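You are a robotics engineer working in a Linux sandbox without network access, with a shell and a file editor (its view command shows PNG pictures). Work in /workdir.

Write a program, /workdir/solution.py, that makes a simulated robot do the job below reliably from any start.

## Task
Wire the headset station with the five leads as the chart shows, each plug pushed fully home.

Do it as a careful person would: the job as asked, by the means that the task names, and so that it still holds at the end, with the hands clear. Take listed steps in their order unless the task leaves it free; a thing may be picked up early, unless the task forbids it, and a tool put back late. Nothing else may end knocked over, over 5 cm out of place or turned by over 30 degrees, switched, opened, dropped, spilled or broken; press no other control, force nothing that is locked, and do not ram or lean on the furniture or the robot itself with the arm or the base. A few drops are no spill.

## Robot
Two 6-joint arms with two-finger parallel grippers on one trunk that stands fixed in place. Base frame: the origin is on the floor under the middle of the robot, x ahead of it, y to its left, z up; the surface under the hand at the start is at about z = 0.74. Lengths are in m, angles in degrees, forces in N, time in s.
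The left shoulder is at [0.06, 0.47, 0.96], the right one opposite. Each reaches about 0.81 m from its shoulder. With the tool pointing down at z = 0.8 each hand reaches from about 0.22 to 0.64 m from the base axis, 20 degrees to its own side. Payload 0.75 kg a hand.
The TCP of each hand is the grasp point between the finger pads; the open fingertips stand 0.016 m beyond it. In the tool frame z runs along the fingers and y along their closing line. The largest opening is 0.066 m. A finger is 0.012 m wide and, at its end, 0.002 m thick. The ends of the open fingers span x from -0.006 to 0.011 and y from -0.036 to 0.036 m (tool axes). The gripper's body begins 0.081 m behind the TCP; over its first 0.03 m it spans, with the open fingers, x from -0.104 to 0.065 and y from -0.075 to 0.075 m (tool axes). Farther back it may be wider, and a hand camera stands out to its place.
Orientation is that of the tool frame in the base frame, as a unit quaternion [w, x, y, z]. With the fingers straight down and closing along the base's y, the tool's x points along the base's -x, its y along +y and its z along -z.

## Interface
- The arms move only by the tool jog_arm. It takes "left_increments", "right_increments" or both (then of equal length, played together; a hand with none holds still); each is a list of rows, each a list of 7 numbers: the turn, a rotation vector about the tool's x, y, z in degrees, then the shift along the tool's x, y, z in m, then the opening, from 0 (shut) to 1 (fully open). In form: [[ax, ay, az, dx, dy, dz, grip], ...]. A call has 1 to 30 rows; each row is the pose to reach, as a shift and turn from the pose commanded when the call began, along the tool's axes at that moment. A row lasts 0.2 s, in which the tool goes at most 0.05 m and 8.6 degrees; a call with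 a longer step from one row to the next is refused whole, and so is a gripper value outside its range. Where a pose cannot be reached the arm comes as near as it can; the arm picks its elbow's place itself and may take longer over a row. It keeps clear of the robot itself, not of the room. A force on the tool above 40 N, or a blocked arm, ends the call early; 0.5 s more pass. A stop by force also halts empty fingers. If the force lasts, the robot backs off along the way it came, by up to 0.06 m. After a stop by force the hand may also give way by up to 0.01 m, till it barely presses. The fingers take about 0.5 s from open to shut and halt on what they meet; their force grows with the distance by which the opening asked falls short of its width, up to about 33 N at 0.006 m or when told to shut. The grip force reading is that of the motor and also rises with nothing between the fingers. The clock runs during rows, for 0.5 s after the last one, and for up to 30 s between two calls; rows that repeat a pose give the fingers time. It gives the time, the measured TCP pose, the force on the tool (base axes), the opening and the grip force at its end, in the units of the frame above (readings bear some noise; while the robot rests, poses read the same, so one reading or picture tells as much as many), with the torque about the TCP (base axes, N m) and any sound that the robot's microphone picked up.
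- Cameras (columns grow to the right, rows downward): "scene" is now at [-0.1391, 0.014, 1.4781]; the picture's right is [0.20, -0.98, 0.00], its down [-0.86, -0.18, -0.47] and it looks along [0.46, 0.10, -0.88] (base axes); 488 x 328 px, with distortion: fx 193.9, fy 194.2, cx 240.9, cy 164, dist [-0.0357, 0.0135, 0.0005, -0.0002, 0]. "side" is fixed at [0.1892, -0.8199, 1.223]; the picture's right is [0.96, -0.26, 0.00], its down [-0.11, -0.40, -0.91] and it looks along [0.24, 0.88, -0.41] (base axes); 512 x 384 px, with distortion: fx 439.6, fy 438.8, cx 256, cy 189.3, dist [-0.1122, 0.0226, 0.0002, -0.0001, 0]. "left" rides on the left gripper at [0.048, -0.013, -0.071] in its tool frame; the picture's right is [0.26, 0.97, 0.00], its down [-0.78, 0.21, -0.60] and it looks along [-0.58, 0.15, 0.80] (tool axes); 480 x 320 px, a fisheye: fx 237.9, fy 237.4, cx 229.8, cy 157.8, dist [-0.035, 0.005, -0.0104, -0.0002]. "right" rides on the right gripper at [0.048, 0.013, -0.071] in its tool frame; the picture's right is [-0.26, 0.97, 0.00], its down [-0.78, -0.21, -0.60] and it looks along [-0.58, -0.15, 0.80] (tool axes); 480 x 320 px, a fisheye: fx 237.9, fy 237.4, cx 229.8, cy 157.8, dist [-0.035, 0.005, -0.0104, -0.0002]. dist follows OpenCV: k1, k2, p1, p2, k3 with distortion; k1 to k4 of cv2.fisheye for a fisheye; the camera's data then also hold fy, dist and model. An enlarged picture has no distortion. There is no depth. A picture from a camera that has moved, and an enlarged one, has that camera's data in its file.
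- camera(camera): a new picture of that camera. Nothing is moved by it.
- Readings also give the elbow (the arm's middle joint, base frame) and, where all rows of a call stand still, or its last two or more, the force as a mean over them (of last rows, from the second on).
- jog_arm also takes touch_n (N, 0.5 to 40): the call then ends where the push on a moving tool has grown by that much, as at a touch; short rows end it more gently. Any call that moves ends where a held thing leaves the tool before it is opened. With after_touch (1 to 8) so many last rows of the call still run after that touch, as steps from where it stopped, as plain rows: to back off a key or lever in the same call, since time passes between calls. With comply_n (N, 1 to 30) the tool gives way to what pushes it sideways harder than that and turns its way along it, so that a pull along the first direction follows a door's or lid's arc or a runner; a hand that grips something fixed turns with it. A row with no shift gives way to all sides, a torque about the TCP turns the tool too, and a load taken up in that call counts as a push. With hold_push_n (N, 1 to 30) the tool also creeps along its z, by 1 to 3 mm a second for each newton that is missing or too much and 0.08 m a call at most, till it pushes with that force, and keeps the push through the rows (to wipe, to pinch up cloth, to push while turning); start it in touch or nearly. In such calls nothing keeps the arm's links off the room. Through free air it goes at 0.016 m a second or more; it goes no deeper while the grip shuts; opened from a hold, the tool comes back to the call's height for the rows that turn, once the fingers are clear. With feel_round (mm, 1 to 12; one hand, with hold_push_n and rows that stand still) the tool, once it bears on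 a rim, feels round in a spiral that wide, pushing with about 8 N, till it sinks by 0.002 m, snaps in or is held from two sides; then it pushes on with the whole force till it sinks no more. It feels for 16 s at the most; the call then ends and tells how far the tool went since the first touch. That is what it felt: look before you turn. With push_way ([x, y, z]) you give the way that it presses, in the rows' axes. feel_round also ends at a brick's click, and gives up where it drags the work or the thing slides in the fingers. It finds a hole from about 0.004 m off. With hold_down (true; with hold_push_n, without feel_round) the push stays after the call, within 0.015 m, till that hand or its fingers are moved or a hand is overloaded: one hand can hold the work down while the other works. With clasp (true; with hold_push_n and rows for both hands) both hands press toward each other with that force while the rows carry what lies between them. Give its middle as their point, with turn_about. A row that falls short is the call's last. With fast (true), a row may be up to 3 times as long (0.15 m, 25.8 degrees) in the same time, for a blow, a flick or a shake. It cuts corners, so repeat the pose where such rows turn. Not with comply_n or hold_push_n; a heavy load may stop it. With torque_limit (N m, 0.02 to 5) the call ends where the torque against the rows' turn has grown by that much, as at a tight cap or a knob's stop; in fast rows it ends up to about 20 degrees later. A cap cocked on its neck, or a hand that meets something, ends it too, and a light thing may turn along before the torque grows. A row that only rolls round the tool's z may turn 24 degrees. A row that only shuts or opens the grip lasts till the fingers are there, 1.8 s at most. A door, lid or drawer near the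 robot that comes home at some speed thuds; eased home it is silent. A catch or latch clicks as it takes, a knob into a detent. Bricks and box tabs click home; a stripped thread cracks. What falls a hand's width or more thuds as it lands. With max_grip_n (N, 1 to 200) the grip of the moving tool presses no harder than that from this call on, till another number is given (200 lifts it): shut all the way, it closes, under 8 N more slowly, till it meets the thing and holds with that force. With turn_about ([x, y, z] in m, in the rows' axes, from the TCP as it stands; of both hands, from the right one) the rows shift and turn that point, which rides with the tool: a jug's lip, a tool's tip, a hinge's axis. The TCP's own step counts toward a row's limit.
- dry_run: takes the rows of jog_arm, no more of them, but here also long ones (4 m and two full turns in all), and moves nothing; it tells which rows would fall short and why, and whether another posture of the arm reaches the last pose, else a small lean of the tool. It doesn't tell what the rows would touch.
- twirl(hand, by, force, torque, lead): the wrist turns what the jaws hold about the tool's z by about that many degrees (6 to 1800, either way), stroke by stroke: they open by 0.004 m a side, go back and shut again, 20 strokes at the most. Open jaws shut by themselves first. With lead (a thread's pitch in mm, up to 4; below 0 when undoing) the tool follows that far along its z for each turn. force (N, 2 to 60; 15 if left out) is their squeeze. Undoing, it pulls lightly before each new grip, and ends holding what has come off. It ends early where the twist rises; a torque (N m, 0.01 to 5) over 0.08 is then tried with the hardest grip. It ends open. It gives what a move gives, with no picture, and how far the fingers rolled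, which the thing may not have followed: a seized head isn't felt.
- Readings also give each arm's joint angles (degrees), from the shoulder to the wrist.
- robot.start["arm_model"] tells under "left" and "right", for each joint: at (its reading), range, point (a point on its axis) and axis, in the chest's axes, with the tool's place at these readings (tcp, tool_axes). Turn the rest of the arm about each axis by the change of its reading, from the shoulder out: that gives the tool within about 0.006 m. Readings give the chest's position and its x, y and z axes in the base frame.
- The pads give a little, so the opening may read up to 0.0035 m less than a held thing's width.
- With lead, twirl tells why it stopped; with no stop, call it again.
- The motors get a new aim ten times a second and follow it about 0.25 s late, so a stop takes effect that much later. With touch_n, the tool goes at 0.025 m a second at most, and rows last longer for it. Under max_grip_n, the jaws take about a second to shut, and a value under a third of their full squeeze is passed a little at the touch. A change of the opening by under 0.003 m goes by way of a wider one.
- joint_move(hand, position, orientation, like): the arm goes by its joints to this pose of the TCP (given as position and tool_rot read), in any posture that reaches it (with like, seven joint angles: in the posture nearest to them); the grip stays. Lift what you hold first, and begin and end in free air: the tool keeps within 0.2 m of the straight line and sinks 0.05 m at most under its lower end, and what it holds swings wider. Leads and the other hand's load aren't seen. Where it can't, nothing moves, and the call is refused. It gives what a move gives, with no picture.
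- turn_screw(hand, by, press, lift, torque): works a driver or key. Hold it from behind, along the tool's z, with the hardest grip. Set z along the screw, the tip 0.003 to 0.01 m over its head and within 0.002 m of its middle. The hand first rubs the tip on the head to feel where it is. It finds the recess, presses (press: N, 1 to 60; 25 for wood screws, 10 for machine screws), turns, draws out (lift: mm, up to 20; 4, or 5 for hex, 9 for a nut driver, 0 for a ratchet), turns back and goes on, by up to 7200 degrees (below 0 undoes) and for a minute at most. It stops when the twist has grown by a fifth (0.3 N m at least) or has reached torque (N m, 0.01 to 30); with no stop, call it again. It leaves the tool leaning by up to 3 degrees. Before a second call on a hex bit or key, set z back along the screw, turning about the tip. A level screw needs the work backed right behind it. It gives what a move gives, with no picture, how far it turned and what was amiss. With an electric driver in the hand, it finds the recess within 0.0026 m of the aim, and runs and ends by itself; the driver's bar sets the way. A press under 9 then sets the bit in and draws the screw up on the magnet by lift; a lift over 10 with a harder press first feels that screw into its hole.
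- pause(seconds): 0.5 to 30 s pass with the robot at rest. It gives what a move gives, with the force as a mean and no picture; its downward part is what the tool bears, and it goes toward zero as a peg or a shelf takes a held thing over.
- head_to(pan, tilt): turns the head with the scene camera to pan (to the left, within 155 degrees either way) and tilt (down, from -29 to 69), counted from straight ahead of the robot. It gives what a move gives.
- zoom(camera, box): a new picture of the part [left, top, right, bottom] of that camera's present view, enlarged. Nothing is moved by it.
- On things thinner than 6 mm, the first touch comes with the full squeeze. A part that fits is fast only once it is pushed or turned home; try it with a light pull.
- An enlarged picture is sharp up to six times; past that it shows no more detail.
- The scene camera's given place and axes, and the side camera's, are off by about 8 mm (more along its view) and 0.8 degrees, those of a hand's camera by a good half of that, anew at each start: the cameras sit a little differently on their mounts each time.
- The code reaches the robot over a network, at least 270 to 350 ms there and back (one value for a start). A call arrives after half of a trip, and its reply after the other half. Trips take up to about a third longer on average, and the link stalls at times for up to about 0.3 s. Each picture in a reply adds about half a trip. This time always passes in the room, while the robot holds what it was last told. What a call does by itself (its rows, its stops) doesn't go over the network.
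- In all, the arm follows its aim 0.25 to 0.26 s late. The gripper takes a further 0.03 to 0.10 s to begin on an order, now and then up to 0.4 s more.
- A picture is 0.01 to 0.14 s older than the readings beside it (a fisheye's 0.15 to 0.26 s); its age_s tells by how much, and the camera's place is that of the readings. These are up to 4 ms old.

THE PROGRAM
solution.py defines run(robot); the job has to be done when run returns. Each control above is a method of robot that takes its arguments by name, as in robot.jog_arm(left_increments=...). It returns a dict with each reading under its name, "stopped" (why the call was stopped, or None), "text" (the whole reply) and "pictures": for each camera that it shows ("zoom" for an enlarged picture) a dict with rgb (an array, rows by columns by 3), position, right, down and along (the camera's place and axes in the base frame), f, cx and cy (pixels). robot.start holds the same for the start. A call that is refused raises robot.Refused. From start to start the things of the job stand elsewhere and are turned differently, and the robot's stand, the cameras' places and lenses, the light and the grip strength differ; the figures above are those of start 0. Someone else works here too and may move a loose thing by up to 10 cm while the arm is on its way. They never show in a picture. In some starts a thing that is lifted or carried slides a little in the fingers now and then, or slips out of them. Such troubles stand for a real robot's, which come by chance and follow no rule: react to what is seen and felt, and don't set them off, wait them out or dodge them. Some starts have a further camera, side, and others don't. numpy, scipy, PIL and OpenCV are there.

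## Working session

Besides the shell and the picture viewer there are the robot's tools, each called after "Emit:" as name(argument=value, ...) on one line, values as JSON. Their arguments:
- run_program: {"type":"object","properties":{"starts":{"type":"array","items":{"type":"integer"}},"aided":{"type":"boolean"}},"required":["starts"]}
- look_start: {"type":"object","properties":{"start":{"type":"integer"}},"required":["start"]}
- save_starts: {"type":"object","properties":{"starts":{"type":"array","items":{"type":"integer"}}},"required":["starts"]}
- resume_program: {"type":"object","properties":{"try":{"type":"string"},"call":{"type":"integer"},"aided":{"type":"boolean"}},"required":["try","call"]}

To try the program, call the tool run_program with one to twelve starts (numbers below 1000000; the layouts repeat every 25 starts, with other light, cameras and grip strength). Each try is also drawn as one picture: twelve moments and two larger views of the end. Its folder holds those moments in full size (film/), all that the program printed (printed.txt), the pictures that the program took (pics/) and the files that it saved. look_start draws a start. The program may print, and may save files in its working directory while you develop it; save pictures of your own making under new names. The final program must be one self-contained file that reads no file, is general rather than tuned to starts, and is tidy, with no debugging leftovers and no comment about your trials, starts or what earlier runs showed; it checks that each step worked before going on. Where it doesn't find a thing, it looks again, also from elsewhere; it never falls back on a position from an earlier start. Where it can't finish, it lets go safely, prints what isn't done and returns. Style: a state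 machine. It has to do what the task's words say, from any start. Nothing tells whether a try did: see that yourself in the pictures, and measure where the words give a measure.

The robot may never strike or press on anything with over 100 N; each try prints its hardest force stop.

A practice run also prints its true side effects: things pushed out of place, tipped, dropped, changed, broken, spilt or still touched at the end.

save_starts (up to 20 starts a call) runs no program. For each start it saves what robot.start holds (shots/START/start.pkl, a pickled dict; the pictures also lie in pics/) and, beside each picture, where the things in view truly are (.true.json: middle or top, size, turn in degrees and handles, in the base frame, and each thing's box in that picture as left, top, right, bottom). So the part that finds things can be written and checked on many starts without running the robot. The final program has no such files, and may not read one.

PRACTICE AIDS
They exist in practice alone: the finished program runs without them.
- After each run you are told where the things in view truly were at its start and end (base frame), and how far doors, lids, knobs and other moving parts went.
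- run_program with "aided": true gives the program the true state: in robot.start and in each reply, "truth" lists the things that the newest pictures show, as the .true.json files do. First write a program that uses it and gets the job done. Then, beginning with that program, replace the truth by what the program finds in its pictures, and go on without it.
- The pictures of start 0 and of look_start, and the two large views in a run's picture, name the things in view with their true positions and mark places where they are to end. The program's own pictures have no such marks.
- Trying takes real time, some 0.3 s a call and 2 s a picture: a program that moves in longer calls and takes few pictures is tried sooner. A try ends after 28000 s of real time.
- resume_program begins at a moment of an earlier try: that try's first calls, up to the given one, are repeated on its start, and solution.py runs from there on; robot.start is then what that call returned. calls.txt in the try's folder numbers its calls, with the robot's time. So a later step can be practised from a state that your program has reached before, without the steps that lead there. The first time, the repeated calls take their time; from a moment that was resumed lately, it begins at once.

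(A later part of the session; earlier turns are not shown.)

```bash
cd /workdir && cat src/25_glyphs.py | cut -c1-160 && cat src/30_faces.py src/35_hand.py src/40_plugs.py
```

```text
# The capitals of the socket labels: their advance and outlines, in hundredths of their height.
GLYPHS = {
    "A": (105, "101,0 80,0 72,26 33,26 25,0 4,0 40,100 65,100 | 52,85 38,41 67,41"),
    "B": (105, "91,9 79,3 68,0 10,0 10,100 64,100 78,96 87,90 92,81 91,67 85,58 74,53 88,48 97,38 98,22 | 71,67 71,77 65,83 31,84 31,60 61,60 66,62 | 76,36 72,4
    "C": (105, "68,0 45,-1 31,4 19,12 9,29 6,50 9,72 19,88 34,98 56,101 78,98 92,88 100,74 81,69 78,75 70,82 63,84 52,85 38,80 30,68 27,55 28,39 33,27 41,19 53,
    "D": (105, "85,87 95,72 99,51 96,33 88,16 76,6 60,1 10,0 10,100 58,99 73,95 | 62,81 49,84 31,84 31,16 58,17 66,21 73,31 77,43 77,62 71,73"),
    "E": (97, "10,0 10,100 88,100 88,84 31,84 31,59 84,59 84,43 31,43 31,16 91,16 91,0"),
    "I": (40, "10,0 10,100 31,100 31,0"),
    "L": (89, "84,0 10,0 10,100 31,100 31,16 84,16"),
    "N": (105, "95,0 71,0 27,77 28,0 10,0 10,100 34,100 78,22 77,100 95,100"),
    "O": (113, "107,50 103,29 93,13 77,2 56,-1 35,2 19,12 9,29 6,50 9,72 19,88 35,98 56,101 78,98 94,88 104,72 | 81,71 71,81 60,85 44,83 35,76 29,65 27,46 30,33
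    "P": (97, "82,92 90,82 92,72 91,59 85,48 77,40 66,36 31,35 31,0 10,0 10,100 63,99 74,97 | 68,78 64,82 57,84 31,84 31,51 55,51 65,55 71,64"),
    "S": (97, "83,8 67,1 39,-1 21,4 9,14 4,26 24,29 31,19 46,14 62,16 68,19 71,24 70,32 64,38 27,48 14,58 10,66 9,77 11,85 19,94 32,100 53,101 71,98 83,90 89,76
    "T": (89, "87,100 87,84 55,84 55,0 34,0 34,84 2,84 2,100"),
    "U": (105, "23,6 13,17 9,29 9,100 30,100 30,31 33,25 38,18 52,15 66,19 72,25 74,32 75,100 96,100 96,34 89,15 78,4 61,-1 37,0"),
    "V": (97, "59,0 38,0 1,100 23,100 49,17 74,100 96,100"),
}


# ---------------------------------------------------------------------------------------------
# The devices. A device's frame lies in the middle of its front, level with its sockets:
# x points into the device, y to the left, z up.
# ---------------------------------------------------------------------------------------------

TABLE = 0.74
SOCKET_HEIGHT = 0.028


@dataclass(frozen=True)
class Port:
    """A socket and the label over it, in mm."""
    label: str
    y: float
    hole: tuple           # width and height; a round one has its diameter alone
    text: tuple           # the label's shift to the left, its base line, and its letters' scales


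@dataclass(frozen=True)
class Device:
    name: str
    size: tuple           # depth, width, height in mm
    ink: int              # 1: light print on a dark case; -1: dark print
    ports: tuple

    def port(self, label):
        return next(port for port in self.ports if port.label == label)


DEVICES = {device.name: device for device in (
    Device("charger", (80, 81, 51), -1, (Port("INPUT", 0, (9.44, 3.45), (0.05, 11.26, 7.58, 7.05)),)),
    Device("power supply", (96, 105, 53), 1, (Port("USB", 25.9, (13.08, 5.46), (0.24, 11.3, 7.55, 7.51)),
                                              Port("DC", -25.9, (6.27,), (0.24, 11.3, 7.63, 7.53)))),
    Device("link unit", (84, 146, 51), 1, (Port("DC", 49.8, (6.27,), (0.27, 11.24, 7.57, 7.23)),
                                           Port("VIDEO", 0, (14.99, 5.46), (0.13, 11.24, 7.57, 7.23)),
                                           Port("USB", -49.8, (13.08, 5.46), (0.04, 11.24, 7.57, 7.23)))),
    Device("mini computer", (120, 156, 57), -1, (Port("USB", 51.8, (13.12, 5.56), (0.23, 11.29, 7.54, 7.5)),
                                                 Port("VIDEO", 0, (15.04, 5.56), (0.06, 11.29, 7.54, 7.5)),
                                                 Port("LAN", -51.8, (12.89, 8.81), (0.14, 11.11, 7.78, 7.71)))),
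    Device("router", (76, 86, 51), -1, (Port("LAN", 0, (12.79, 8.86), (0.12, 11.11, 7.64, 7.23)),)),
)}


def lettering(text):
    """A label's outlines, centred and of height 1, each running anticlockwise round its ink."""
    outlines, pen = [], 0
    for letter in text:
        advance, shapes = GLYPHS[letter]
        for index, shape in enumerate(shapes.split("|")):
            corners = np.array([point.split(",") for point in shape.split()], np.float32)
            anticlockwise = cv2.contourArea(corners, oriented=True) > 0
            outlines.append((corners if anticlockwise == (index == 0) else corners[::-1]) + [pen, 0])
        pen += advance
    return [(corners - [pen / 2, 0]) / 100 for corners in outlines]


@functools.cache
def face_shapes(device):
    """What is drawn on a front: polygons (to the right and up, in mm), each with 1 if light or -1 if dark."""
    shapes = []
    for port in device.ports:
        shift, base, *scales = port.text
        shapes += [(corners * scales + [-port.y - shift, base], device.ink) for corners in lettering(port.label)]
        if len(port.hole) == 2:
            hole = np.array([[-1, -1], [1, -1], [1, 1], [-1, 1]]) * np.array(port.hole) / 2
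        else:
            hole = ring(port.hole[0] / 2, 24)
        shapes.append((hole + [-port.y, 0], -1))
    return shapes


def ring(radius, count):
    angles = np.arange(count) * 2 * np.pi / count
    return radius * np.stack([np.cos(angles), np.sin(angles)], axis=1)


def on_face(points):
    """Points of a front's drawing in its device's frame."""
    return np.stack([0 * points[..., 0], -points[..., 0], points[..., 1]], axis=-1) * MM


@functools.cache
def face_edges(device):
    return Edges.join([Edges.around(on_face(corners), 0.5 * MM, lambda _, along: np.cross([-1, 0, 0], along), sign)
                       for corners, sign in face_shapes(device)])


def band(image, fine):
    return cv2.GaussianBlur(image, (0, 0), fine) - cv2.GaussianBlur(image, (0, 0), 2.7 * fine)


@functools.lru_cache(maxsize=400)
def face_pattern(device, port, density, roll):
    """The drawing round a port as a picture with so many pixels a mm; also the port's place in it."""
    half, above, below = (round(density * length) + 12 for length in (74, 22, 8))
    pattern = np.zeros((above + below, 2 * half), np.float32)
    for sign in (1, -1):
        outlines = [((corners + [port.y, 0]) @ turn("z", roll)[:2, :2].T * [density, -density] + [half, above]) * 16
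                    for corners, shade in face_shapes(device) if shade == sign and abs(corners[0, 0] + port.y) < 74]
        layer = np.zeros(pattern.shape, np.uint8)
        cv2.fillPoly(layer, [np.round(corners).astype(np.int32) for corners in outlines], 255, cv2.LINE_AA, 4)
        pattern += layer / 255 * sign
    return band(pattern, 1.3), (half, above)


def search_face(view, device, port, expected, slack, sizes, rolls):
    """The likeliest poses of a front whose port appears within slack of where it is expected."""
    density = 2.0
    at_port = expected @ pose([0, port.y * MM, 0])
    reach = round(slack / MM * density)
    half, above, below = (round(density * max(sizes) * length) + 13 + reach for length in (74, 22, 8))
    grid = np.stack(np.meshgrid(np.arange(-half, half), np.arange(above, -below, -1)), axis=-1) / density
    pixels = view.project(apply(at_port, on_face(grid)))
    seen = view.visible(pixels).astype(np.float32)
    shrink = view.f / at_port[2, 3] * MM / density
    detail = band(sample(cv2.GaussianBlur(view.grey, (0, 0), 0.4 * shrink), pixels), 1.3)
    detail *= cv2.erode(seen, np.ones((5, 5))) / np.sqrt(cv2.GaussianBlur(detail ** 2 * seen, (0, 0), 7) + 2)
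    found = []
    for size, roll in itertools.product(sizes, rolls):
        pattern, (u, v) = face_pattern(device, port, round(density * size, 3), roll)
        window = np.s_[above - v - reach:above - v + reach + pattern.shape[0],
                       half - u - reach:half - u + reach + pattern.shape[1]]
        score = cv2.matchTemplate(detail[window], pattern, cv2.TM_CCORR)
        score /= size * np.sqrt(cv2.matchTemplate(seen[window], pattern ** 2, cv2.TM_CCORR).clip(0) + 4)
        _, best, _, (right, down) = cv2.minMaxLoc(score)
        place = apply(at_port, on_face(np.array([right - reach, reach - down]) / density)) / size
        found.append((best, pose(place, at_port[:3, :3] @ turn("x", -roll)) @ pose([0, -port.y * MM, 0])))
    return [placed for _, placed in sorted(found, key=lambda item: -item[0])[:3]]


def fit_round_port(view, device, port, starts, expected, sigma):
    """The best fit of a front's drawing from several starts; its doubt is that at the port."""
    at_port, whole = pose([0, port.y * MM, 0]), face_edges(device)
    edges = Edges(whole.points - at_port[:3, 3], whole.along, whole.across, whole.sign, whole.weight)
    reaches = np.array([1.5, 1.2, 1.0, 0.8, 0.6, 0.5, 0.4]) * MM
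    fits = [fit_edges(view, view.grey, lambda _: edges, start @ at_port, expected @ at_port, sigma, reaches)
            for start in starts]
    fit = max(fits, key=lambda fit: fit.count * fit.share)
    return Fit(fit.pose @ inverse(at_port), fit.share, fit.count, fit.sigma)


def fit_face(view, device, port, expected, sure):
    """The pose of a device's front in a view, or None. Sure: it was measured before."""
    if sure:
        starts = search_face(view, device, port, expected, 14 * MM, (0.92, 0.96, 1.0, 1.04, 1.08), (0,))
    else:
        starts = search_face(view, device, port, expected, 40 * MM, np.exp(np.arange(-6, 7) * 0.045), (-6, -2, 2, 6))
    fit = fit_round_port(view, device, port, starts, expected, spread(8, 2.5) if sure else spread(25, 5))
    return fit if fit.share > 0.55 and fit.count >= 100 else None


def fit_port(view, device, port, expected):
    """The place of a socket in a view that shows only a strip of the front; or None."""
    for slack in (4, 12):
        starts = [expected, *search_face(view, device, port, expected, slack * MM, (1.0,), (0,))]
        fit = fit_round_port(view, device, port, starts, expected, spread(0.4 * slack, 0.5))
        if fit.share > 0.65 and fit.count >= 45:
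            return apply(fit.pose, [0, port.y * MM, 0])
    return None


def port_marks(port):
    """The part of a front, from a socket's middle, that its hole, its rim and its label take."""
    half_width, half_height = port.hole[0] / 2 + 2, port.hole[-1] / 2 + 2
    return np.vstack([box([0], (-half_width, half_width), [-half_height]), box([0], (-17, 17), (10, 20))]) * MM


# ---------------------------------------------------------------------------------------------
# The fingers as their camera sees them: convex solids in the tool frame, in mm, shut
# ---------------------------------------------------------------------------------------------

FULL_OPENING = 0.066
FINGER = np.array([[4.9, -0.2, 16], [-4.9, -0.2, 16], [4.9, 1.2, 16], [-4.9, 1.2, 16],
                   [16.1, 5.7, -40], [-25.1, 5.5, -40], [16.7, 26, -40], [-25.1, 26, -40]])
KNUCKLE = np.array([[x, y, z] for y in (8.2, 29) for x, z in
                    ((15.5, -37), (21, -43), (24.5, -47), (26.3, -50.5), (26, -54), (21, -59), (-31, -59), (-25, -40))])
KNUCKLE_BASE = np.array(list(itertools.product((-31, 20), (9, 40), (-57, -70))))


def fingers(width, parts=(FINGER, KNUCKLE, KNUCKLE_BASE)):
    return [(part * MM + [0, width / 2, 0]) * [1, side, 1] for part in parts for side in (-1, 1)]


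def fit_mount(view, told, width):
    """Where a hand's camera truly sits in the tool frame, from its view of the open fingers; or None."""
    shade = 60 * np.log(view.grey + 10)

    def model(placed):
        hidden = view.covered([apply(placed, part) for part in fingers(width, (KNUCKLE, KNUCKLE_BASE))], 12)
        return Edges.join([outline(view, placed, finger, hidden, 1) for finger in fingers(width, (FINGER,))])

    def agreement(placed):
        edges = model(placed)
        _, _, offset, contrast = seek_edges(view, shade, placed, edges, 8)
        return np.sum(np.minimum(contrast, 8) * np.exp(-(offset / 6) ** 2)) / (len(offset) + 30)

    expected, shifts = inverse(told), np.arange(-5, 6) * 2.2 * MM
    reaches = np.array([3, 2.5, 2, 1.5, 1, 0.7, 0.5]) * MM
    fits = []
    for depth in np.arange(-3, 4) * 4 * MM:
        start = max((pose([x, y, depth]) @ expected for x in shifts for y in shifts), key=agreement)
        fits.append(fit_edges(view, shade, model, start, expected, spread(8, 0.5), reaches))
    fit = max(fits, key=lambda fit: fit.count * fit.share ** 2)
    return inverse(fit.pose) if fit.share > 0.8 and fit.count > 120 else None


# ---------------------------------------------------------------------------------------------
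# The plugs. A plug's frame lies in the middle of its body's front: x along the tip, y to the left
# ---------------------------------------------------------------------------------------------

BOOT = (9.0, 4.0, 2.8)    # the sleeve behind a plug: its length and its two radii, in mm


@dataclass(frozen=True)
class Plug:
    name: str
    body: tuple           # length, width, height in mm
    tip: tuple
    round: bool = False
    tipped: bool = False

    def shapes(self):
        """Itself and, unless it is round, what it is when it lies on its side."""
        on_side = [(length, height, width) for length, width, height in (self.body, self.tip)]
        return [self] if self.round else [self, Plug(self.name, *on_side, tipped=True)]


@dataclass
class Lying:
    """A loose plug: its shape as it lies, its pose in the base frame, and how well it was made out."""
    shape: Plug
    pose: np.ndarray
    score: float

    @property
    def middle(self):
        return apply(self.pose, [-self.shape.body[0] / 2 * MM, 0, 0])

    def apart(self, other):
        return float(np.linalg.norm((self.middle - other.middle)[:2]))

    def overlaps(self, other):
        along, across, _ = apply(inverse(self.pose), other.middle) / MM
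        length, width = self.shape.body[0], (self.shape.body[1] + other.shape.body[1]) / 2
        return abs(along + length / 2) < 0.8 * length and abs(across) < 0.75 * width


USB_A = Plug("USB-A", (32.1, 18, 9.8), (9, 12, 4.5))
USB_C = Plug("USB-C", (28, 13.6, 8.8), (7, 8.3, 2.6))
HDMI = Plug("HDMI", (32.4, 21, 11.2), (8.6, 14, 4.5))
RJ45 = Plug("RJ45", (27.9, 14.4, 12.8), (12.6, 11.7, 8))
BARREL = Plug("barrel", (30, 11.8, 11.8), (9, 5.5, 5.5), True)


def lathed(profile):
    return np.vstack([np.insert(ring(radius, 24), 0, x, axis=1) for x, radius in profile]) * MM


@functools.cache
def plug_solids(plug):
    """A plug's body, tip and boot as convex solids."""
    length, width, _ = plug.body
    boot = lathed([(-length, BOOT[1]), (-length - BOOT[0], BOOT[2])])
    if plug.round:
        body = lathed([(x, width / 2 - inset) for depth, inset in ((0, 1.1), (0.33, 0.33), (1.1, 0))
                       for x in (-depth, depth - length)])
        tip = lathed([(0, plug.tip[1] / 2), (plug.tip[0] - 1.5, plug.tip[1] / 2), (plug.tip[0], plug.tip[1] / 2 - 1)])
        return body, tip, boot
    radius, corners = 1.7, np.array(list(itertools.product((-1, 1), repeat=3)))
    octant = unit([point for point in itertools.product((0, 0.4, 1), repeat=3) if max(point) == 1])
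    body = np.vstack([corner * (np.array(plug.body) / 2 - radius + radius * octant) for corner in corners])
    tip = np.array([[x, y * (plug.tip[1] / 2 - inset), z * (plug.tip[2] / 2 - inset)] for _, y, z in corners[:4]
                    for x, inset in ((0, 0), (plug.tip[0] - 1.8, 0), (plug.tip[0], 0.9))])
    return (body - [length / 2, 0, 0]) * MM, tip * MM, boot


@functools.cache
def plug_with_lead(plug):
    """The same, and the room in which the first stretch of its lead may lie."""
    end = -plug.body[0] - BOOT[0]
    return *plug_solids(plug), lathed([(end + 1, 3.2), (end - 8, 4), (end - 22, 5.5)])


def plug_edges(view, plug, placed):
    body, tip, boot, lead = plug_with_lead(plug)
    behind_boot = view.covered([apply(placed, boot)], 3)
    on_body = view.covered([apply(placed, body)], 3)
    return Edges.join([outline(view, placed, body, view.hidden | behind_boot, 0),
                       outline(view, placed, tip, view.hidden | on_body, 0, 0.3),
                       outline(view, placed, boot, view.hidden | on_body | view.covered([apply(placed, lead)]), 0)])


def fit_plug(view, plug, start, expected, sigma, reach=3):
    """A plug's pose in a view, from a start within about reach mm of it."""
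    middle = ahead(-plug.body[0] / 2)

    def model(placed):
        edges = plug_edges(view, plug, placed @ inverse(middle))
        edges.points = edges.points - middle[:3, 3]
        return edges

    reaches = np.array([reach, reach, 0.7 * reach, 1.5, 1.2, 0.9, 0.7, 0.5]) * MM
    fit = fit_edges(view, view.smooth, model, start @ middle, expected @ middle, sigma, reaches)
    return Fit(fit.pose @ inverse(middle), fit.share, fit.count, fit.sigma)


def best_fit(fits):
    return max(fits, key=lambda fit: fit.count * fit.share ** 2)


def squared(held):
    """A plug's pose in the tool frame once the pads have centred it and turned it square."""
    along = unit(held[:3, 0] * [1, 0, 1])
    return pose(held[:3, 3] * [1, 0, 1], np.stack([along, [0, 1, 0], np.cross(along, [0, 1, 0])], axis=1))


def fit_held(view, plug, tool, held):
    """The pose in a view of a plug between the fingers, where it may have slid or swivelled; or None."""
    expected, sigma = tool @ squared(held), spread([3, 0.6, 2], [1, 6, 1])
    fit = fit_plug(view, plug, tool @ held, expected, sigma, 2)
    if fit.share < 0.85:
        middle = ahead(-plug.body[0] / 2)
        starts = [expected @ middle @ pose([x * MM, 0, z * MM], turn("y", pitch)) @ inverse(middle)
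                  for x, z in ((0, 0), (4, 0), (-4, 0), (0, -3)) for pitch in (-12, 0, 12)]
        fit = best_fit([fit] + [fit_plug(view, plug, start, expected, 1.5 * sigma) for start in starts])
    return fit if fit.share > 0.6 and fit.count > 40 else None


def seated_gap(view, plug, home):
    """By how many mm a plug in a socket falls short of the front; None if there is no plug in it."""
    starts = [home @ ahead(-gap) for gap in np.arange(0, plug.tip[0], 3)]
    fit = best_fit(fit_plug(view, plug, start, start, spread([5, 0.3, 0.3], 2), 2) for start in starts)
    return -(inverse(home) @ fit.pose)[0, 3] / MM if fit.share > 0.6 and fit.count > 40 else None
```

```bash
cd /workdir && cat src/42_station.py src/45_table.py src/50_arm.py
```

```text
# ---------------------------------------------------------------------------------------------
# The station: the chart, and what is known of the devices and sockets
# ---------------------------------------------------------------------------------------------

@dataclass(frozen=True)
class Socket:
    colour: str
    device: Device
    port: Port
    plug: Plug

    def __str__(self):
        return f"{self.colour} lead, {self.device.name} {self.port.label}"


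CHART = tuple(Socket(colour, DEVICES[name], DEVICES[name].port(label), plug) for colour, name, label, plug in (
    ("white", "charger", "INPUT", USB_C), ("white", "power supply", "USB", USB_A),
    ("red", "power supply", "DC", BARREL), ("red", "link unit", "DC", BARREL),
    ("black", "link unit", "VIDEO", HDMI), ("black", "mini computer", "VIDEO", HDMI),
    ("blue", "link unit", "USB", USB_A), ("blue", "mini computer", "USB", USB_A),
    ("yellow", "mini computer", "LAN", RJ45), ("yellow", "router", "LAN", RJ45)))

DEVICE_GAP = 0.045        # between neighbours in the row, roughly
ANTENNAS = np.array([[0.06, -0.04, 0.0], [0.1, 0.04, 0.1]])
PLATFORM = np.array([[-0.3, -0.7, 0.0], [0.175, 0.7, 0.85]])


def partner(socket):
    return next(other for other in CHART if other.colour == socket.colour and other != socket)


def case(device):
    """The lowest and the highest corner of a device's case, in its frame."""
    depth, width, height = np.array(device.size) * MM
    return np.array([[0, -width / 2, -SOCKET_HEIGHT], [depth, width / 2, height - SOCKET_HEIGHT]])


def envelope(plug):
    """The same for a plug's body and boot."""
    length, width, height = np.array(plug.body) * MM
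    return np.array([[-length - BOOT[0] * MM, -width / 2, -height / 2], [0, width / 2, height / 2]])


class Station:
    def __init__(self, link_middle):
        """Begins with a guess at the row of devices, from the middle of the link unit."""
        link = DEVICES["link unit"]
        widths = np.array([device.size[1] * MM + DEVICE_GAP for device in DEVICES.values()])
        places = dict(zip(DEVICES.values(), widths / 2 - np.cumsum(widths)))
        self.fronts = {device: pose(link_middle + [-link.size[0] / 2 * MM, y - places[link], 0])
                       for device, y in places.items()}
        self.found = set()        # devices whose front a hand camera has measured
        self.filled = set()       # sockets with a plug in them

    def locate(self, device, front):
        """Notes a measured front, and shifts along with it the devices that are still guessed."""
        shift = (front - self.fronts[device])[:3, 3]
        for other in set(self.fronts) - self.found:
            self.fronts[other] = pose(shift) @ self.fronts[other]
        self.fronts[device] = front
        self.found.add(device)

    def home(self, socket):
        """The pose of a plug that is fully home in a socket."""
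        return self.fronts[socket.device] @ pose([0, socket.port.y * MM, 0])

    def boxes(self, apart_from=None):
        """What stands on the table: the frame and the two corners of each thing's box."""
        return ([(front, case(device)) for device, front in self.fronts.items()]
                + [(self.home(socket), envelope(socket.plug)) for socket in self.filled - {apart_from}])

    def solids(self):
        margin = np.array([[-1, -3, -1], [1, 3, 3]]) * MM
        return [apply(frame, box(*(corners + margin).T)) for frame, corners in self.boxes()]

    def clearance(self, points, apart_from=None):
        """How near the points come to a device, a seated plug or the robot's platform."""
        nearest = math.inf
        for frame, (low, high) in self.boxes(apart_from) + [(self.fronts[DEVICES["router"]], ANTENNAS), (pose(), PLATFORM)]:
            local = apply(inverse(frame), points)
            nearest = min(nearest, np.maximum(low - local, local - high).max(axis=1).min())
        return nearest

    def gap(self, places):
        """How far each place on the table lies from the nearest device."""
        gaps = []
        for device, front in self.fronts.items():
            local, (low, high) = apply(inverse(front), places)[..., :2], case(device)[:, :2]
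            gaps.append(np.linalg.norm(np.maximum(np.maximum(low - local, local - high), 0), axis=-1))
        return np.min(gaps, axis=0)

    def faces(self, places):
        """Which places lie on the part of the table before the devices."""
        x, y, _ = np.array([front[:3, 3] for front in self.fronts.values()])[::-1].T
        return (places[..., 0] < np.interp(places[..., 1], y, x) + 0.008) & (np.abs(places[..., 1] - y.mean()) < 0.52)

    def lane(self):
        """The x up to which a plug can be carried along the row."""
        return min(front[0, 3] for front in self.fronts.values()) - 0.055


# ---------------------------------------------------------------------------------------------
# Finding things on the table
# ---------------------------------------------------------------------------------------------

@functools.cache
def plug_probes(plug):
    """Points of a lying plug, from its middle: on its body, along its lead, clear of it, ahead of it."""
    length, width, height = np.array(plug.body) * [0.5, 0.5, 0.5 if not plug.round else 0.2]
    body = np.vstack([box(np.linspace(2.5 - length, length - 2.5, 5), (1.5 - width, 0, width - 1.5), [height - 0.5]),
                      box(np.linspace(5 - length, length - 5, 3), (1.5 - width, width - 1.5), [2 - height])])
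    lead = box(-length - np.array([3, 6, 10, 14, 19]), (-1.3, 0, 1.3), [1])
    ahead = box(length + plug.tip[0] + np.array([2, 5, 8, 11]), (-1.3, 0, 1.3), [0])
    clear = np.vstack([box(np.linspace(2 - length, length - 2, 4), (-width - 3, width + 3), (-height, height)),
                       box((-length - 4, -length - 8), (-7.5, 7.5), (-height, height)),
                       box([length + 3.5], (1 - width, width - 1), (-height, height))])
    return [(points * MM).astype(np.float32) for points in (body, lead, clear, ahead)]


def plug_score(body, lead, clear, ahead):
    """How well the tints at the probes agree with a plug, from 0 to 1; a row for each pose."""
    level = np.maximum(body.mean(axis=1, keepdims=True), 1.0)

    def share(values, gain):
        return np.minimum(gain * values / level, 1).mean(axis=1)

    lead, ahead = (values.reshape(len(values), -1, 3).max(axis=2) for values in (lead, ahead))
    clear = clear.reshape(len(clear), -1, 2).min(axis=2)
    return share(body, 1.15) * (0.55 + 0.45 * share(lead, 1.5)) - share(clear, 1) - 0.15 * share(ahead, 1)


class Tabletop:
    """What a view shows of the table: for each colour of lead, how surely each pixel has it."""

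    def __init__(self, view, station, nearest):
        """Nearest: the least x at which the view shows the table."""
        self.view = view
        places = view.on_level(TABLE)
        solids = [apply(inverse(view.pose), solid) for solid in station.solids()]
        hidden = view.hidden | view.covered([solid for solid in solids if solid[:, 2].min() > 0.01], 2)
        self.seen = (hidden == 0) & (places[..., 0] > nearest) & station.faces(places)
        red, green, blue = np.moveaxis(self.contrast(station.gap(places)), -1, 0)
        light, chroma = (red + green + blue) / 3, np.maximum(np.abs(red - green), np.abs(blue - green))

        def above(value, low, high, most=1.0):
            return np.clip((value - low) / (high - low), 0, most)

        self.tints = {"blue": above(blue - red, 0.3, 0.6, 1.5),
                      "red": above(red - green, 0.3, 0.6, 1.5),
                      "yellow": above(green - blue, 0.35, 0.7, 1.5) * above(green - red, -0.6, -0.4),
                      "white": above(light, 0.08, 0.24, 2.5) * above(-chroma, -0.3, -0.15),
                      "black": above(-light, 0.25, 0.55, 4.0) * above(-chroma, -0.4, -0.25)}
        self.anything = (np.max(list(self.tints.values()), axis=0).clip(0, 1) * self.seen).astype(np.float32)

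    def contrast(self, gap):
        """The logarithm of each pixel's colour less that of the table, which darkens toward the devices."""
        logs, known = np.log(self.view.smooth + 6), self.seen[::4, ::4]
        if known.sum() < 20:
            return 0 * logs
        u, v = np.meshgrid(np.linspace(-0.5, 0.5, self.view.width), np.linspace(-0.5, 0.5, self.view.height))
        terms = np.stack([1 + 0 * u, u, v, u * u, u * v, v * v, np.exp(-gap / 0.012), np.exp(-gap / 0.04)], axis=-1)
        rows, values = terms[::4, ::4][known], logs[::4, ::4][known]
        usual = np.vstack([np.median(values, axis=0), np.zeros((5, 3)), np.full((2, 3), -0.15)])
        shading, firmness = usual, np.diag([0, 1, 1, 3, 3, 3, 1, 1])
        for tolerance in (0.3, 0.2, 0.15, 0.1, 0.1):
            weight = 1 / (1 + (np.linalg.norm(values - rows @ shading, axis=1, keepdims=True) / tolerance) ** 2) ** 2
            shading = np.linalg.solve(rows.T @ (rows * weight) + firmness, rows.T @ (values * weight) + firmness @ usual)
        return (logs - terms @ shading).astype(np.float32)

    def clutter(self, points, apart_from=None):
        """For each row of points of the base frame, the share behind which a lead or plug shows."""
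        anything = self.anything
        if apart_from is not None:
            own = [apply(inverse(self.view.pose) @ apart_from.pose, solid) for solid in plug_with_lead(apart_from.shape)]
            anything = anything * (1 - self.view.covered(own, max(0.6 * MM * self.view.f / own[0][0, 2], 1)))
        return sample(anything, self.view.pixels_of(points)).mean(axis=1)

    def shows(self, points):
        return self.view.visible(self.view.pixels_of(points), ~self.seen)

    def tint(self, colour):
        return np.where(self.seen, self.tints[colour], 0.45).astype(np.float32)

    def seeds(self, colour):
        """Places where something of a colour lies that is thicker than a lead."""
        view = self.view
        thick = cv2.distanceTransform((self.tint(colour) > 0.5).astype(np.uint8), cv2.DIST_L2, 3)
        v, u = np.nonzero((thick >= cv2.dilate(thick, np.ones((5, 5)))) & (thick > 1))
        places = view.on_level(TABLE + 6 * MM, np.stack([u, v], axis=1))
        radii = thick[v, u] * apply(inverse(view.pose), places)[:, 2] / view.f
        seeds = []
        for index in np.argsort(-radii):
            if 3 * MM < radii[index] < 25 * MM and all(np.linalg.norm(places[index] - seed) > 10 * MM for seed in seeds):
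                seeds.append(places[index])
        return seeds[:14]

    def plugs(self, colour, shape):
        """The likely plugs of a colour and shape that lie on the table, best first."""
        tint, found = self.tint(colour), []
        shifts = box(range(-14, 15, 2), range(-14, 15, 2), [shape.body[2] / 2 - 6]) * MM
        turns = turn("z", np.arange(0, 360, 6))
        for seed in self.seeds(colour):
            values = []
            for probes in plug_probes(shape):
                pixels = self.view.pixels_of((seed + shifts)[:, None, None] + (turns @ probes.T).transpose(0, 2, 1))
                values.append(sample(tint, pixels.reshape(-1, len(probes), 2)))
            score = plug_score(*values) + np.tile(0.03 * (turns[:, 0, 0] - 1), len(shifts)) - 0.18 * shape.tipped
            for _ in range(2):
                shift, way = divmod(int(score.argmax()), len(turns))
                middle = pose(seed + shifts[shift], turns[way])
                found.append(Lying(shape, middle @ ahead(shape.body[0] / 2), float(score.max())))
                score[np.repeat(np.linalg.norm(shifts - shifts[shift], axis=1) < 11 * MM, len(turns))] = 0
        return distinct([lying for lying in found if lying.score > 0.3])

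    def fitted(self, tint, guess, scale=0.0, change=pose()):
        """A plug fitted by its edges from a guess that is changed about its middle and shifted along the line of sight."""
        view, shape, half = self.view, guess.shape, ahead(guess.shape.body[0] / 2)
        start = inverse(view.pose) @ guess.pose @ inverse(half) @ change
        start = pose(scale * start[:3, 3]) @ start @ half
        fit = fit_plug(view, shape, start, start, spread(15, [4, 5, 15]))
        rim = outline(view, fit.pose, plug_solids(shape)[0], view.hidden, 0)
        if fit.count < 30 or len(rim.points) < 20:
            return Lying(shape, guess.pose, 0.0)
        inside, outside = (sample(tint, view.project(apply(fit.pose, rim.points + rim.across * step * MM))[None]).mean()
                           for step in (-1.5, 2))
        middle = view.pose @ fit.pose @ inverse(half)
        lead, tip = (sample(tint, view.pixels_of(apply(middle, points)).reshape(-1, 3, 2)).max(axis=1).mean()
                     for points in plug_probes(shape)[1::2])
        pitch, roll = np.degrees(np.arcsin(middle[2, :2])) * [-1, 1]
        height = (middle[2, 3] - TABLE) / MM - shape.body[2] / 2
        odd = 0.04 * shape.tipped + 0.003 * math.hypot(pitch, roll * (not shape.round)) + 0.04 * max(abs(height - 2) - 10, 0)
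        level = pose(middle[:3, 3], turn("zy", heading(middle), pitch if abs(pitch) > 7 else 0))
        return Lying(shape, level @ half, fit.share * min(0.5 + 0.7 * inside, 1) - 0.2 * outside - 0.1 * (1 - lead + tip) - odd)

    def measure(self, colour, guesses, rank):
        """The plug that ranks best of those that lie about as guessed; its score tells how well edges and colour agree."""
        tint = self.tint(colour).clip(0, 1)
        tried = [(max((self.fitted(tint, guess, scale) for scale in (-0.07, 0, 0.06)), key=rank), guess) for guess in guesses]
        tried.sort(key=lambda pair: -rank(pair[0]) - pair[1].score / 2)
        fits = [fit for fit, _ in tried]
        changes = [pose(rotation=turn("z", 180))]
        if max(fit.score for fit in fits) < 0.75:
            changes += [ahead(slide) for slide in (-18, -12, -6, 6, 12, 18)]
            changes += [pose(rotation=turn("xy", *lean)) for lean in ((-22, 0), (22, 0), (0, -14), (0, 14))]
        for (fit, guess), change, scale in itertools.product(tried[:3], changes, (-0.04, 0.03)):
            fits.append(self.fitted(tint, fit if fit.score > 0.65 else guess, scale, change))
        best = max(fits, key=rank)
        return max([best, self.fitted(tint, best)], key=rank)


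def distinct(found):
    """Lying plugs, best first, without those that overlap a better one."""
    best = []
    for lying in sorted(found, key=lambda lying: -lying.score):
        if not any(other.overlaps(lying) for other in best):
            best.append(lying)
    return best


def find_link_unit(view):
    """The middle of the blue case in a wide view of the table, or None."""
    places = view.on_level(TABLE + SOCKET_HEIGHT)
    near = (np.abs(places[..., 0] - 0.57) < 0.17) & (np.abs(places[..., 1]) < 0.45)
    logs = np.log(view.smooth + 6)
    blue = logs[..., 2] - logs[..., 0]
    mask = cv2.morphologyEx(((blue > np.median(blue[near]) + 0.35) & near).astype(np.uint8), cv2.MORPH_CLOSE, np.ones((3, 3)))
    contours, _ = cv2.findContours(cv2.morphologyEx(mask, cv2.MORPH_OPEN, np.ones((3, 3))), cv2.RETR_EXTERNAL, cv2.CHAIN_APPROX_SIMPLE)
    if not contours:
        return None
    moments = cv2.moments(cv2.convexHull(max(contours, key=cv2.contourArea)))
    if moments["m00"] < 0.006 * view.f ** 2:
        return None
    return view.on_level(TABLE + SOCKET_HEIGHT, np.array([moments["m10"], moments["m01"]]) / moments["m00"])


# ---------------------------------------------------------------------------------------------
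# Moving an arm whose joints are soft and stick
# ---------------------------------------------------------------------------------------------

ROW_SHIFT, ROW_TURN = 0.048, 8.3
LAG_DOUBT = np.array([0.07, 0.3, 0.16, 0.08, 0.12, 0.1])      # degrees
STIFFNESS = np.array([165, 250, 400, 42, 170, 10])            # N m per radian
BEYOND = np.array([20, 0.3, 15, 20, 3.5, 4.5])                # how far past its planned range a joint is commanded


def usual_lag(side, joints):
    """By how many degrees each joint trails its command: while its angle falls, and while it rises."""
    reach = np.linalg.norm((apply(forward(side, joints), [0, 0, -HAND_LENGTH]) - shoulder(side))[:2])
    return np.array([[-0.15, -5.2 * reach, -0.7, -0.18, -0.42, -0.28],
                     [0.15, 0.55 - 1.75 * reach, 0.15, 0.18, 0.15, 0.28]])


class Arm:
    """One arm. It learns how its joints trail their commands, and commands them ahead by that much."""

    def __init__(self, robot, side):
        self.robot, self.side = robot, side
        self.slant = np.eye(3)                # how the tool is truly turned against its reading
        self.extra_lag = np.zeros((2, 6))
        self.lag_doubt = np.diag(np.tile(LAG_DOUBT, 2) ** 2)
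        self.heard = []                       # the snaps and pops of latches, in their order
        self.read(robot.start)
        self.lose_command()
        self.opening = min(self.width, FULL_OPENING)

    @property
    def pose(self):
        return pose(self.reading[:3, 3], self.slant @ self.reading[:3, :3])

    def read(self, reply):
        joints = np.delete(np.array(reply[self.side + "_joint angles"], float), 2)
        slope = jacobian(self.side, joints)[:3]
        gain = slope.T @ np.linalg.inv(slope @ slope.T + np.eye(3) * (0.1 * MM / 0.05) ** 2)
        self.joints = joints + gain @ (reply[self.side + "_position"] - forward(self.side, joints)[:3, 3])
        self.reading = forward(self.side, self.joints)
        self.width = reply[self.side + "_width"]
        for told in reply["text"].splitlines():
            self.heard += re.findall("snap|pop", told) if "heard" in told else []

    def lose_command(self):
        """After a stop the arm stays where it is, on a command that is known only roughly."""
        self.command, self.adrift = forward(self.side, self.joints + self.lag(self.joints, 0)), True

    def swing_to(self, goal):
        """Goes by the joints through free air. After it the command is known exactly."""
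        x, y, z, w = Rotation.from_matrix(goal[:3, :3]).as_quat().tolist()
        reply = self.robot.joint_move(hand=self.side, position=goal[:3, 3].tolist(), orientation=[w, x, y, z],
                                      like=np.insert(backward(self.side, goal), 2, 0).tolist())
        self.read(reply)
        self.command, self.adrift = goal, False
        if reply["stopped"]:
            self.lose_command()

    def settle(self):
        """In free air, makes a command that was lost known again."""
        if self.adrift:
            with contextlib.suppress(self.robot.Refused):
                self.swing_to(up(3) @ self.command)

    def play(self, poses):
        """Commands these poses as they are, one a row. False if the arm was stopped or fell short."""
        rows = [row for last, goal in zip([self.command] + poses, poses) for row in line(last, goal, ROW_SHIFT, ROW_TURN)]
        for first in range(0, len(rows), 30):
            part = rows[first:first + 30]
            steps = [step_of(inverse(self.command) @ goal) for goal in part]
            grip = float(self.opening / FULL_OPENING)
            increments = [[*np.degrees(step[3:]).tolist(), *step[:3].tolist(), grip] for step in steps]
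            reply = self.robot.jog_arm(**{self.side + "_increments": increments})
            self.read(reply)
            self.command = part[-1]
            if reply["stopped"] or "out of reach" in reply["text"]:
                self.lose_command()
                return False
        return True

    def lag(self, joints, ways):
        """The lag of joints that fall (-1), rest (0) or rise (1)."""
        falling, rising = usual_lag(self.side, joints) + self.extra_lag
        return (falling + rising + ways * (rising - falling)) / 2

    def follow(self, path, free=True, bend=0.0):
        """Takes the tool itself through these poses. Free: it is to touch nothing. Bend: added to the joints' aims."""
        joints = [backward(self.side, pose(goal[:3, 3], self.slant.T @ goal[:3, :3])) for goal in path]
        joints = np.unwrap([self.joints] + joints, period=360, axis=0)
        steps = np.diff(joints, axis=0)
        ways = np.sign(steps) * (np.abs(steps) * len(path) > 0.03)
        aims = [there + self.lag(there, way) for there, way in zip(joints, [ways[0], *ways])]
        aims += [aims[-1]] * 2 + [joints[-1] + self.lag(joints[-1], 0)]
        done = self.play([forward(self.side, np.clip(angles + bend, LOWEST - BEYOND, HIGHEST + BEYOND)) for angles in aims])
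        travel = min(np.abs(steps[:, :3]).sum(axis=0).max() / 20, 1.0)
        self.lag_doubt += np.diag(np.tile(LAG_DOUBT, 2) * (0.12 + 0.5 * travel)) ** 2
        if done and free and not self.adrift:
            self.learn(joints[-1] - self.joints, ways[-1] * (ways[-1] * steps[-5:].sum(axis=0) > 0.06))
        return done

    def learn(self, short, ways):
        seen = np.hstack([np.diag(ways < 0), np.diag(ways > 0)]).astype(float)
        blur = np.linalg.pinv(jacobian(self.side, self.joints)) * spread(0.25, 0.05)
        noise = blur @ blur.T + np.diag(np.where(ways == 0, 2.0, 0.03) ** 2)
        gain = self.lag_doubt @ seen.T @ np.linalg.inv(seen @ self.lag_doubt @ seen.T + noise)
        self.extra_lag += np.clip((gain @ short).reshape(2, 6), -2.5 * LAG_DOUBT, 2.5 * LAG_DOUBT)
        self.extra_lag = np.clip(self.extra_lag, -4 * LAG_DOUBT, 4 * LAG_DOUBT)
        self.lag_doubt -= gain @ seen @ self.lag_doubt

    def move(self, goal, shift=0.02, free=True):
        return self.follow(line(self.pose, goal, shift), free)

    def press(self, goal, frame, newtons):
        """Takes the tool toward the goal, with the joints bent so that it pushes along a frame's x axis alone."""
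        force = newtons * frame[:3, 0]
        load = np.concatenate([force, np.cross((frame - self.pose)[:3, 3], force)])
        torques = np.degrees(jacobian(self.side, self.joints)).T @ load
        return self.follow(line(self.pose, goal, 0.002), False, np.degrees(torques / STIFFNESS))

    def travel(self, goal, height, shift=0.035):
        """Goes up to a height, across, and down to the goal. True if it came near."""
        def raised(tool):
            return pose([0, 0, max(height - tool[2, 3], 0)]) @ tool

        for _ in range(3):
            if self.adrift:
                self.move(raised(self.pose))
                self.settle()
            top, over = raised(self.pose), raised(goal)
            path = line(self.pose, top) + [top] if distance(self.pose, top) > 4 * MM else []
            path += sweep(self.side, top, over, shift)
            path += [over] + line(over, goal, 0.015) if distance(over, goal) > 4 * MM else []
            self.follow(path)
            if distance(self.pose, goal) < 12 * MM:
                return True
        return False

    def grip(self, opening, rows=3):
        self.opening = min(max(opening, 0.0), FULL_OPENING)
        return self.play([self.command] * rows)
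```

```bash
cd /workdir && cat src/55_cameras.py src/60_plan.py
```

```text
# ---------------------------------------------------------------------------------------------
# The cameras: on each hand, and on the head
# ---------------------------------------------------------------------------------------------

def enlarge(robot, camera, point, size):
    """A view round a point of a camera's own frame, so many pixels of its whole picture wide."""
    lens = robot.start["pictures"][camera]
    off_axis = math.atan2(math.hypot(*point[:2]), point[2])
    height, width = lens["rgb"].shape[:2]
    if camera in SIDE:
        radius, shape = off_axis * np.polyval([*lens["dist"][::-1], 1], off_axis ** 2), np.array([1, 1])
    else:
        radius = math.tan(off_axis) * np.polyval([*lens["dist"][1::-1], 1], math.tan(off_axis) ** 2)
        shape = np.array([1, height / width])
    half = shape * size / 2
    middle = np.clip([lens["cx"], lens["cy"]] + lens["f"] * radius * unit(point[:2]), half, [width, height] - half)
    return View(robot.zoom(camera=camera, box=[*(middle - half).tolist(), *(middle + half).tolist()])["pictures"]["zoom"])


class Hand(Arm):
    """An arm with its camera."""

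    def __init__(self, robot, side):
        super().__init__(robot, side)
        self.mount = inverse(self.pose) @ View(robot.start["pictures"][side]).pose
        self.slant_doubt, self.slant_joints = np.full(2, math.radians(3) ** 2), self.joints

    def look(self, point, size):
        """A view round a point of the base frame, with the fingers marked as hiding it."""
        view = enlarge(self.robot, self.side, apply(inverse(self.pose @ self.mount), point), size)
        view.pose = self.pose @ self.mount
        view.hidden = view.covered([apply(inverse(self.mount), part) for part in fingers(self.width)], view.f / 80)
        return view

    def set_upright(self, fit):
        """Corrects the slant by a fit of something that stands upright, and returns that thing's pose."""
        up = (self.pose @ self.mount @ fit.pose)[:3, 2]
        self.slant_doubt += (0.04 * np.radians(np.abs(self.joints - self.slant_joints).max())) ** 2
        gain = self.slant_doubt / (self.slant_doubt + fit.sigma[3:5] ** 2 + math.radians(0.5) ** 2)
        self.slant = Rotation.from_rotvec([gain[0] * up[1], -gain[1] * up[0], 0]).as_matrix() @ self.slant
        self.slant_doubt, self.slant_joints = self.slant_doubt * (1 - gain), self.joints
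        return self.pose @ self.mount @ fit.pose


class Head:
    """The scene camera, turned to the table."""

    def __init__(self, robot, pan, tilt):
        self.robot = robot
        robot.head_to(pan=pan, tilt=tilt)
        self.wide = enlarge(robot, "scene", [0, 0, 1], 300)
        self.pose = self.wide.pose

    def look(self, point, breadth):
        """A view round a point of the base frame that spans about that breadth there."""
        seen = apply(inverse(self.pose), point)
        view = enlarge(self.robot, "scene", seen, self.robot.start["pictures"]["scene"]["f"] * breadth / seen[2])
        view.pose = self.pose
        return view

    def align(self, believed, measured):
        """Turns the camera's pose so that what seemed to lie at one point lies at the other."""
        eye = self.pose[:3, 3]
        swing = Rotation.from_rotvec(np.cross(unit(believed - eye), unit(measured - eye)))
        self.pose = pose(eye, swing.as_matrix() @ self.pose[:3, :3])


# ---------------------------------------------------------------------------------------------
# Planning: which lead comes next, which hand takes a plug, how it holds it, and where it brings it
# ---------------------------------------------------------------------------------------------

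TILTS = range(-24, 46, 3)
BACKS = {0.36: 0.35, 0.55: 0.0, 0.75: 0.2, 1.27: 0.7, 1.65: 1.2}      # each with its cost
HAND_BODY = np.vstack([box(np.linspace(-104, 65, 7), np.linspace(-75, 75, 7), (-81, -111)), box((35, 62), (-25, 25), [-68])]) * MM
LEAD_SPAN = 0.27          # a plug is put down no farther than this from its seated other end


@dataclass(frozen=True)
class Hold:
    side: str
    tilt: float           # degrees by which the fingers lean toward the plug's tip
    back: float           # where they cross the plug, in lengths of its body from the front; over 1: on its lead

    @functools.cache
    def tool(self, plug):
        """The tool in the plug's frame, the fingertips just clear of what the plug lies on."""
        tilt = math.radians(self.tilt)
        height = 5 * abs(math.sin(tilt)) + 0.5 - plug.body[2] / 2
        fingertips = np.array([-self.back * plug.body[0] - height * math.tan(tilt), 0, height]) * MM
        return aim(fingertips, 0, self.tilt) @ up(-16)

    @property
    def cost(self):
        return ((self.tilt - 21) / 45) ** 2 + BACKS[self.back]


HOLDS = [Hold(side, tilt, back) for side in SIDE for tilt in TILTS for back in BACKS]


@dataclass
class Plan:
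    cost: float
    hold: Hold
    spot: np.ndarray      # where the plug is put down on the way; None if it goes to its socket


@functools.cache
def hand_points(opening):
    """Points on the surface of a hand that is open by so many mm, in the tool frame."""
    shares = np.linspace(0, 1, 9)[:, None, None]
    finger = (FINGER[:4] * (1 - shares) + FINGER[4:] * shares).reshape(-1, 3)
    return np.vstack([*fingers(opening * MM, (finger, KNUCKLE)), HAND_BODY])


def finger_gaps(table, lying, back):
    """For the right and the left finger: how far from the plug's axis it best goes down, and how much it meets."""
    half = lying.shape.body[1] / 2 if back < 1 else BOOT[1]
    gaps, along = np.array([1.8, 3, 5]), -back * lying.shape.body[0] + np.arange(-8, 7, 1.5)
    result = []
    for side in (-1, 1):
        swept = np.array([box(along, side * (half + np.linspace(0.8, gap + 3, 8)), [0]) for gap in gaps]) * MM
        met = table.clutter(apply(lying.pose, swept), lying) * (gaps + 2) / 6 + 0.02 * (5 - gaps)
        result.append((half + gaps[met.argmin()], met.min()))
    return result


class Planner:
    def __init__(self, station):
        self.station = station
        self.tables = []          # the latest views of the whole table
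        self.failed = []          # grasps that have failed: how the plug lay, and the hold
        self.refused = []         # pushes that have failed: the socket and the hold

    def pose_cost(self, side, tool, opening, apart_from=None):
        """How awkward a tool pose is, for the arm and for what stands near; infinite if it won't do."""
        cost = float(strain(side, tool))
        if cost == math.inf:
            return cost
        room = min(self.station.clearance(apply(tool, hand_points(opening)), apart_from), apply(tool, HAND_BODY)[:, 2].min() - TABLE)
        return cost + max(1 - room / (8 * MM), 0) ** 2 if room > 1 * MM else math.inf

    def viewpoint(self, target, sides=tuple(SIDE)):
        """The easiest hand and tool pose for a look at a front from above and before it."""
        options = [(side, aim(target + [-back, 0, 0.065], 0, tilt), abs(tilt - 24) / 60 + 8 * (back - 0.03))
                   for side in sides for tilt in range(12, 41, 4) for back in (0.03, 0.05)]
        return min(options, key=lambda option: option[2] + self.pose_cost(*option[:2], 66))[:2]

    def covering(self, colour, places):
        """From 0 to 1 for each place: how surely it will lie under or inside a lead's loop once that is seated."""
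        ends = np.array([self.station.home(socket)[:2, 3] for socket in CHART if socket.colour == colour])
        before, beside = np.moveaxis(np.abs(places[..., :2] - ends.mean(axis=0)), -1, 0)
        half = abs(ends[0, 1] - ends[1, 1]) / 2
        return np.clip((0.235 - 0.3 * half - before) / 0.04, 0, 1) * np.clip((half + 0.035 - beside) / 0.03, 0, 1)

    def lead_order(self, colours, loose):
        """The order in which the fewest loose plugs have to make way for loops; outer ones do so more easily."""
        ys = [lying.middle[1] for lying in loose.values()]
        burden = Counter()
        for (socket, lying), colour in itertools.product(loose.items(), colours):
            between = sum(other.colour != socket.colour and y > lying.middle[1] for other, y in zip(loose, ys))
            outer = between in (0, sum(other.colour != socket.colour for other in loose))
            burden[colour, socket.colour] += self.covering(colour, lying.middle) * (1 if outer else 2.5)
        return min(itertools.permutations(colours), key=lambda order: sum(burden[pair] for pair in itertools.combinations(order, 2)))

    def seatings(self, socket):
        """The holds with which a plug can be pushed into a socket, and their costs."""
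        plug, home = socket.plug, self.station.home(socket)
        refused = [hold for other, hold in self.refused if other == socket]
        costs = {hold: self.pose_cost(hold.side, home @ ahead(1) @ hold.tool(plug), plug.body[1] + 10, socket)
                 + strain(hold.side, home @ ahead(5) @ hold.tool(plug)) / 4
                 + sum(0.6 for other in refused if other.side == hold.side and abs(hold.tilt - other.tilt) < 7)
                 for hold in HOLDS if hold.tilt > 0 and hold.back < 1}
        return {hold: cost for hold, cost in costs.items() if cost < math.inf}

    def picks(self, lying, tables):
        """The holds with which a lying plug can be taken, and their costs."""
        crowding = {back: max(sum(met for _, met in finger_gaps(table, lying, back)) for table in tables) for back in BACKS}
        failed = [hold for other, hold in self.failed if other.apart(lying) < 20 * MM]
        costs = {hold: self.pose_cost(hold.side, lying.pose @ hold.tool(lying.shape), lying.shape.body[1] + 10)
                 + hold.cost + 3 * crowding[hold.back]
                 + sum(0.9 * (hold.back == other.back) + 0.5 * (abs(hold.tilt - other.tilt) < 10) for other in failed)
                 for hold in HOLDS}
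        return {hold: cost for hold, cost in costs.items() if cost < math.inf}

    def spots(self, socket, lying):
        """Poses in which a plug might be put down, each turned as its lead would pull it, and their costs."""
        station, home = self.station, self.station.home(partner(socket))
        seated = partner(socket) in station.filled
        places = box(np.arange(0.33, station.lane() - 0.01, 0.015), np.arange(-0.52, 0.53, 0.015), [TABLE + socket.plug.body[2] / 2 * MM])
        if seated:
            places = places[np.linalg.norm(places - home[:3, 3], axis=1) < LEAD_SPAN]
        x, y, _ = (places - apply(home if seated else levelled(lying.pose), [-0.13, 0, 0])).T
        spots = pose(places, turn("z", 0.6 * np.degrees(np.arctan2(y, np.maximum(x, 0.05)))))
        room = apply(spots, box(np.arange(-62, 18, 3), np.arange(-21, 22, 3), [0]) * MM)
        clutter = np.max([table.clutter(room, lying) for table in self.tables], axis=0)
        unseen = 1 - np.any([table.shows(room) for table in self.tables], axis=0).mean(axis=1)
        return spots, 5 * clutter + 2 * unseen + np.linalg.norm(places - lying.pose[:3, 3], axis=1)

    def onward(self, socket, spots, seatings):
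        """What it will cost to bring a plug from each spot to its socket, should it turn a little when let go."""
        options = [(hold, cost + hold.cost) for hold, cost in seatings.items() if hold.back == 0.55]
        costs = [np.min([np.full(len(spots), 6.0)] + [
            cost + strain(hold.side, spots @ pose([0.01, 0, 0], turn("z", yaw)) @ hold.tool(socket.plug))
            for hold, cost in options], axis=0) for yaw in (-20, 20)]
        return np.mean(costs, axis=0) + np.linalg.norm((spots - self.station.home(socket))[:, :3, 3], axis=1)

    def relay(self, shape, picks, spots, costs):
        """The best plan that puts a plug down on one of these spots, or None. One on its side is rolled over."""
        roll = min(math.degrees(math.atan2(*shape.body[1:])) + 10, 48)
        releases = [up(7) @ spots @ pose(rotation=turn("x", way * roll)) for way in (-1, 1)] if shape.tipped else [spots]
        plans = []
        for hold, release in itertools.product(sorted(picks, key=picks.get)[:60], releases):
            totals = picks[hold] + costs + strain(hold.side, release @ hold.tool(shape))
            plans += [Plan(totals[index], hold, release[index]) for index in np.argsort(totals)[:3]]
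        for plan in sorted(plans, key=lambda plan: plan.cost):
            if plan.cost + self.pose_cost(plan.hold.side, plan.spot @ plan.hold.tool(shape), shape.body[1] + 10) < math.inf:
                return plan
        return None

    def plans(self, socket, lying, picks, make_way):
        """The best direct plan of each hand and the best by way of a spot; only the last if the plug is to make way."""
        spots, costs = self.spots(socket, lying)
        plans = []
        if make_way:
            costs = costs + 4 * np.max([self.covering(colour, spots[:, :3, 3] - 0.016 * spots[:, :3, 0]) for colour in make_way], axis=0)
        else:
            seatings = self.seatings(socket)
            costs = costs + self.onward(socket, spots, seatings)
            for side in SIDE if not lying.shape.tipped else ():
                direct = [Plan(cost + picks[hold], hold, None) for hold, cost in seatings.items() if hold in picks and hold.side == side]
                plans.append(min(direct, key=lambda plan: plan.cost, default=None))
        return [plan for plan in plans + [self.relay(lying.shape, picks, spots, costs)] if plan is not None]
```

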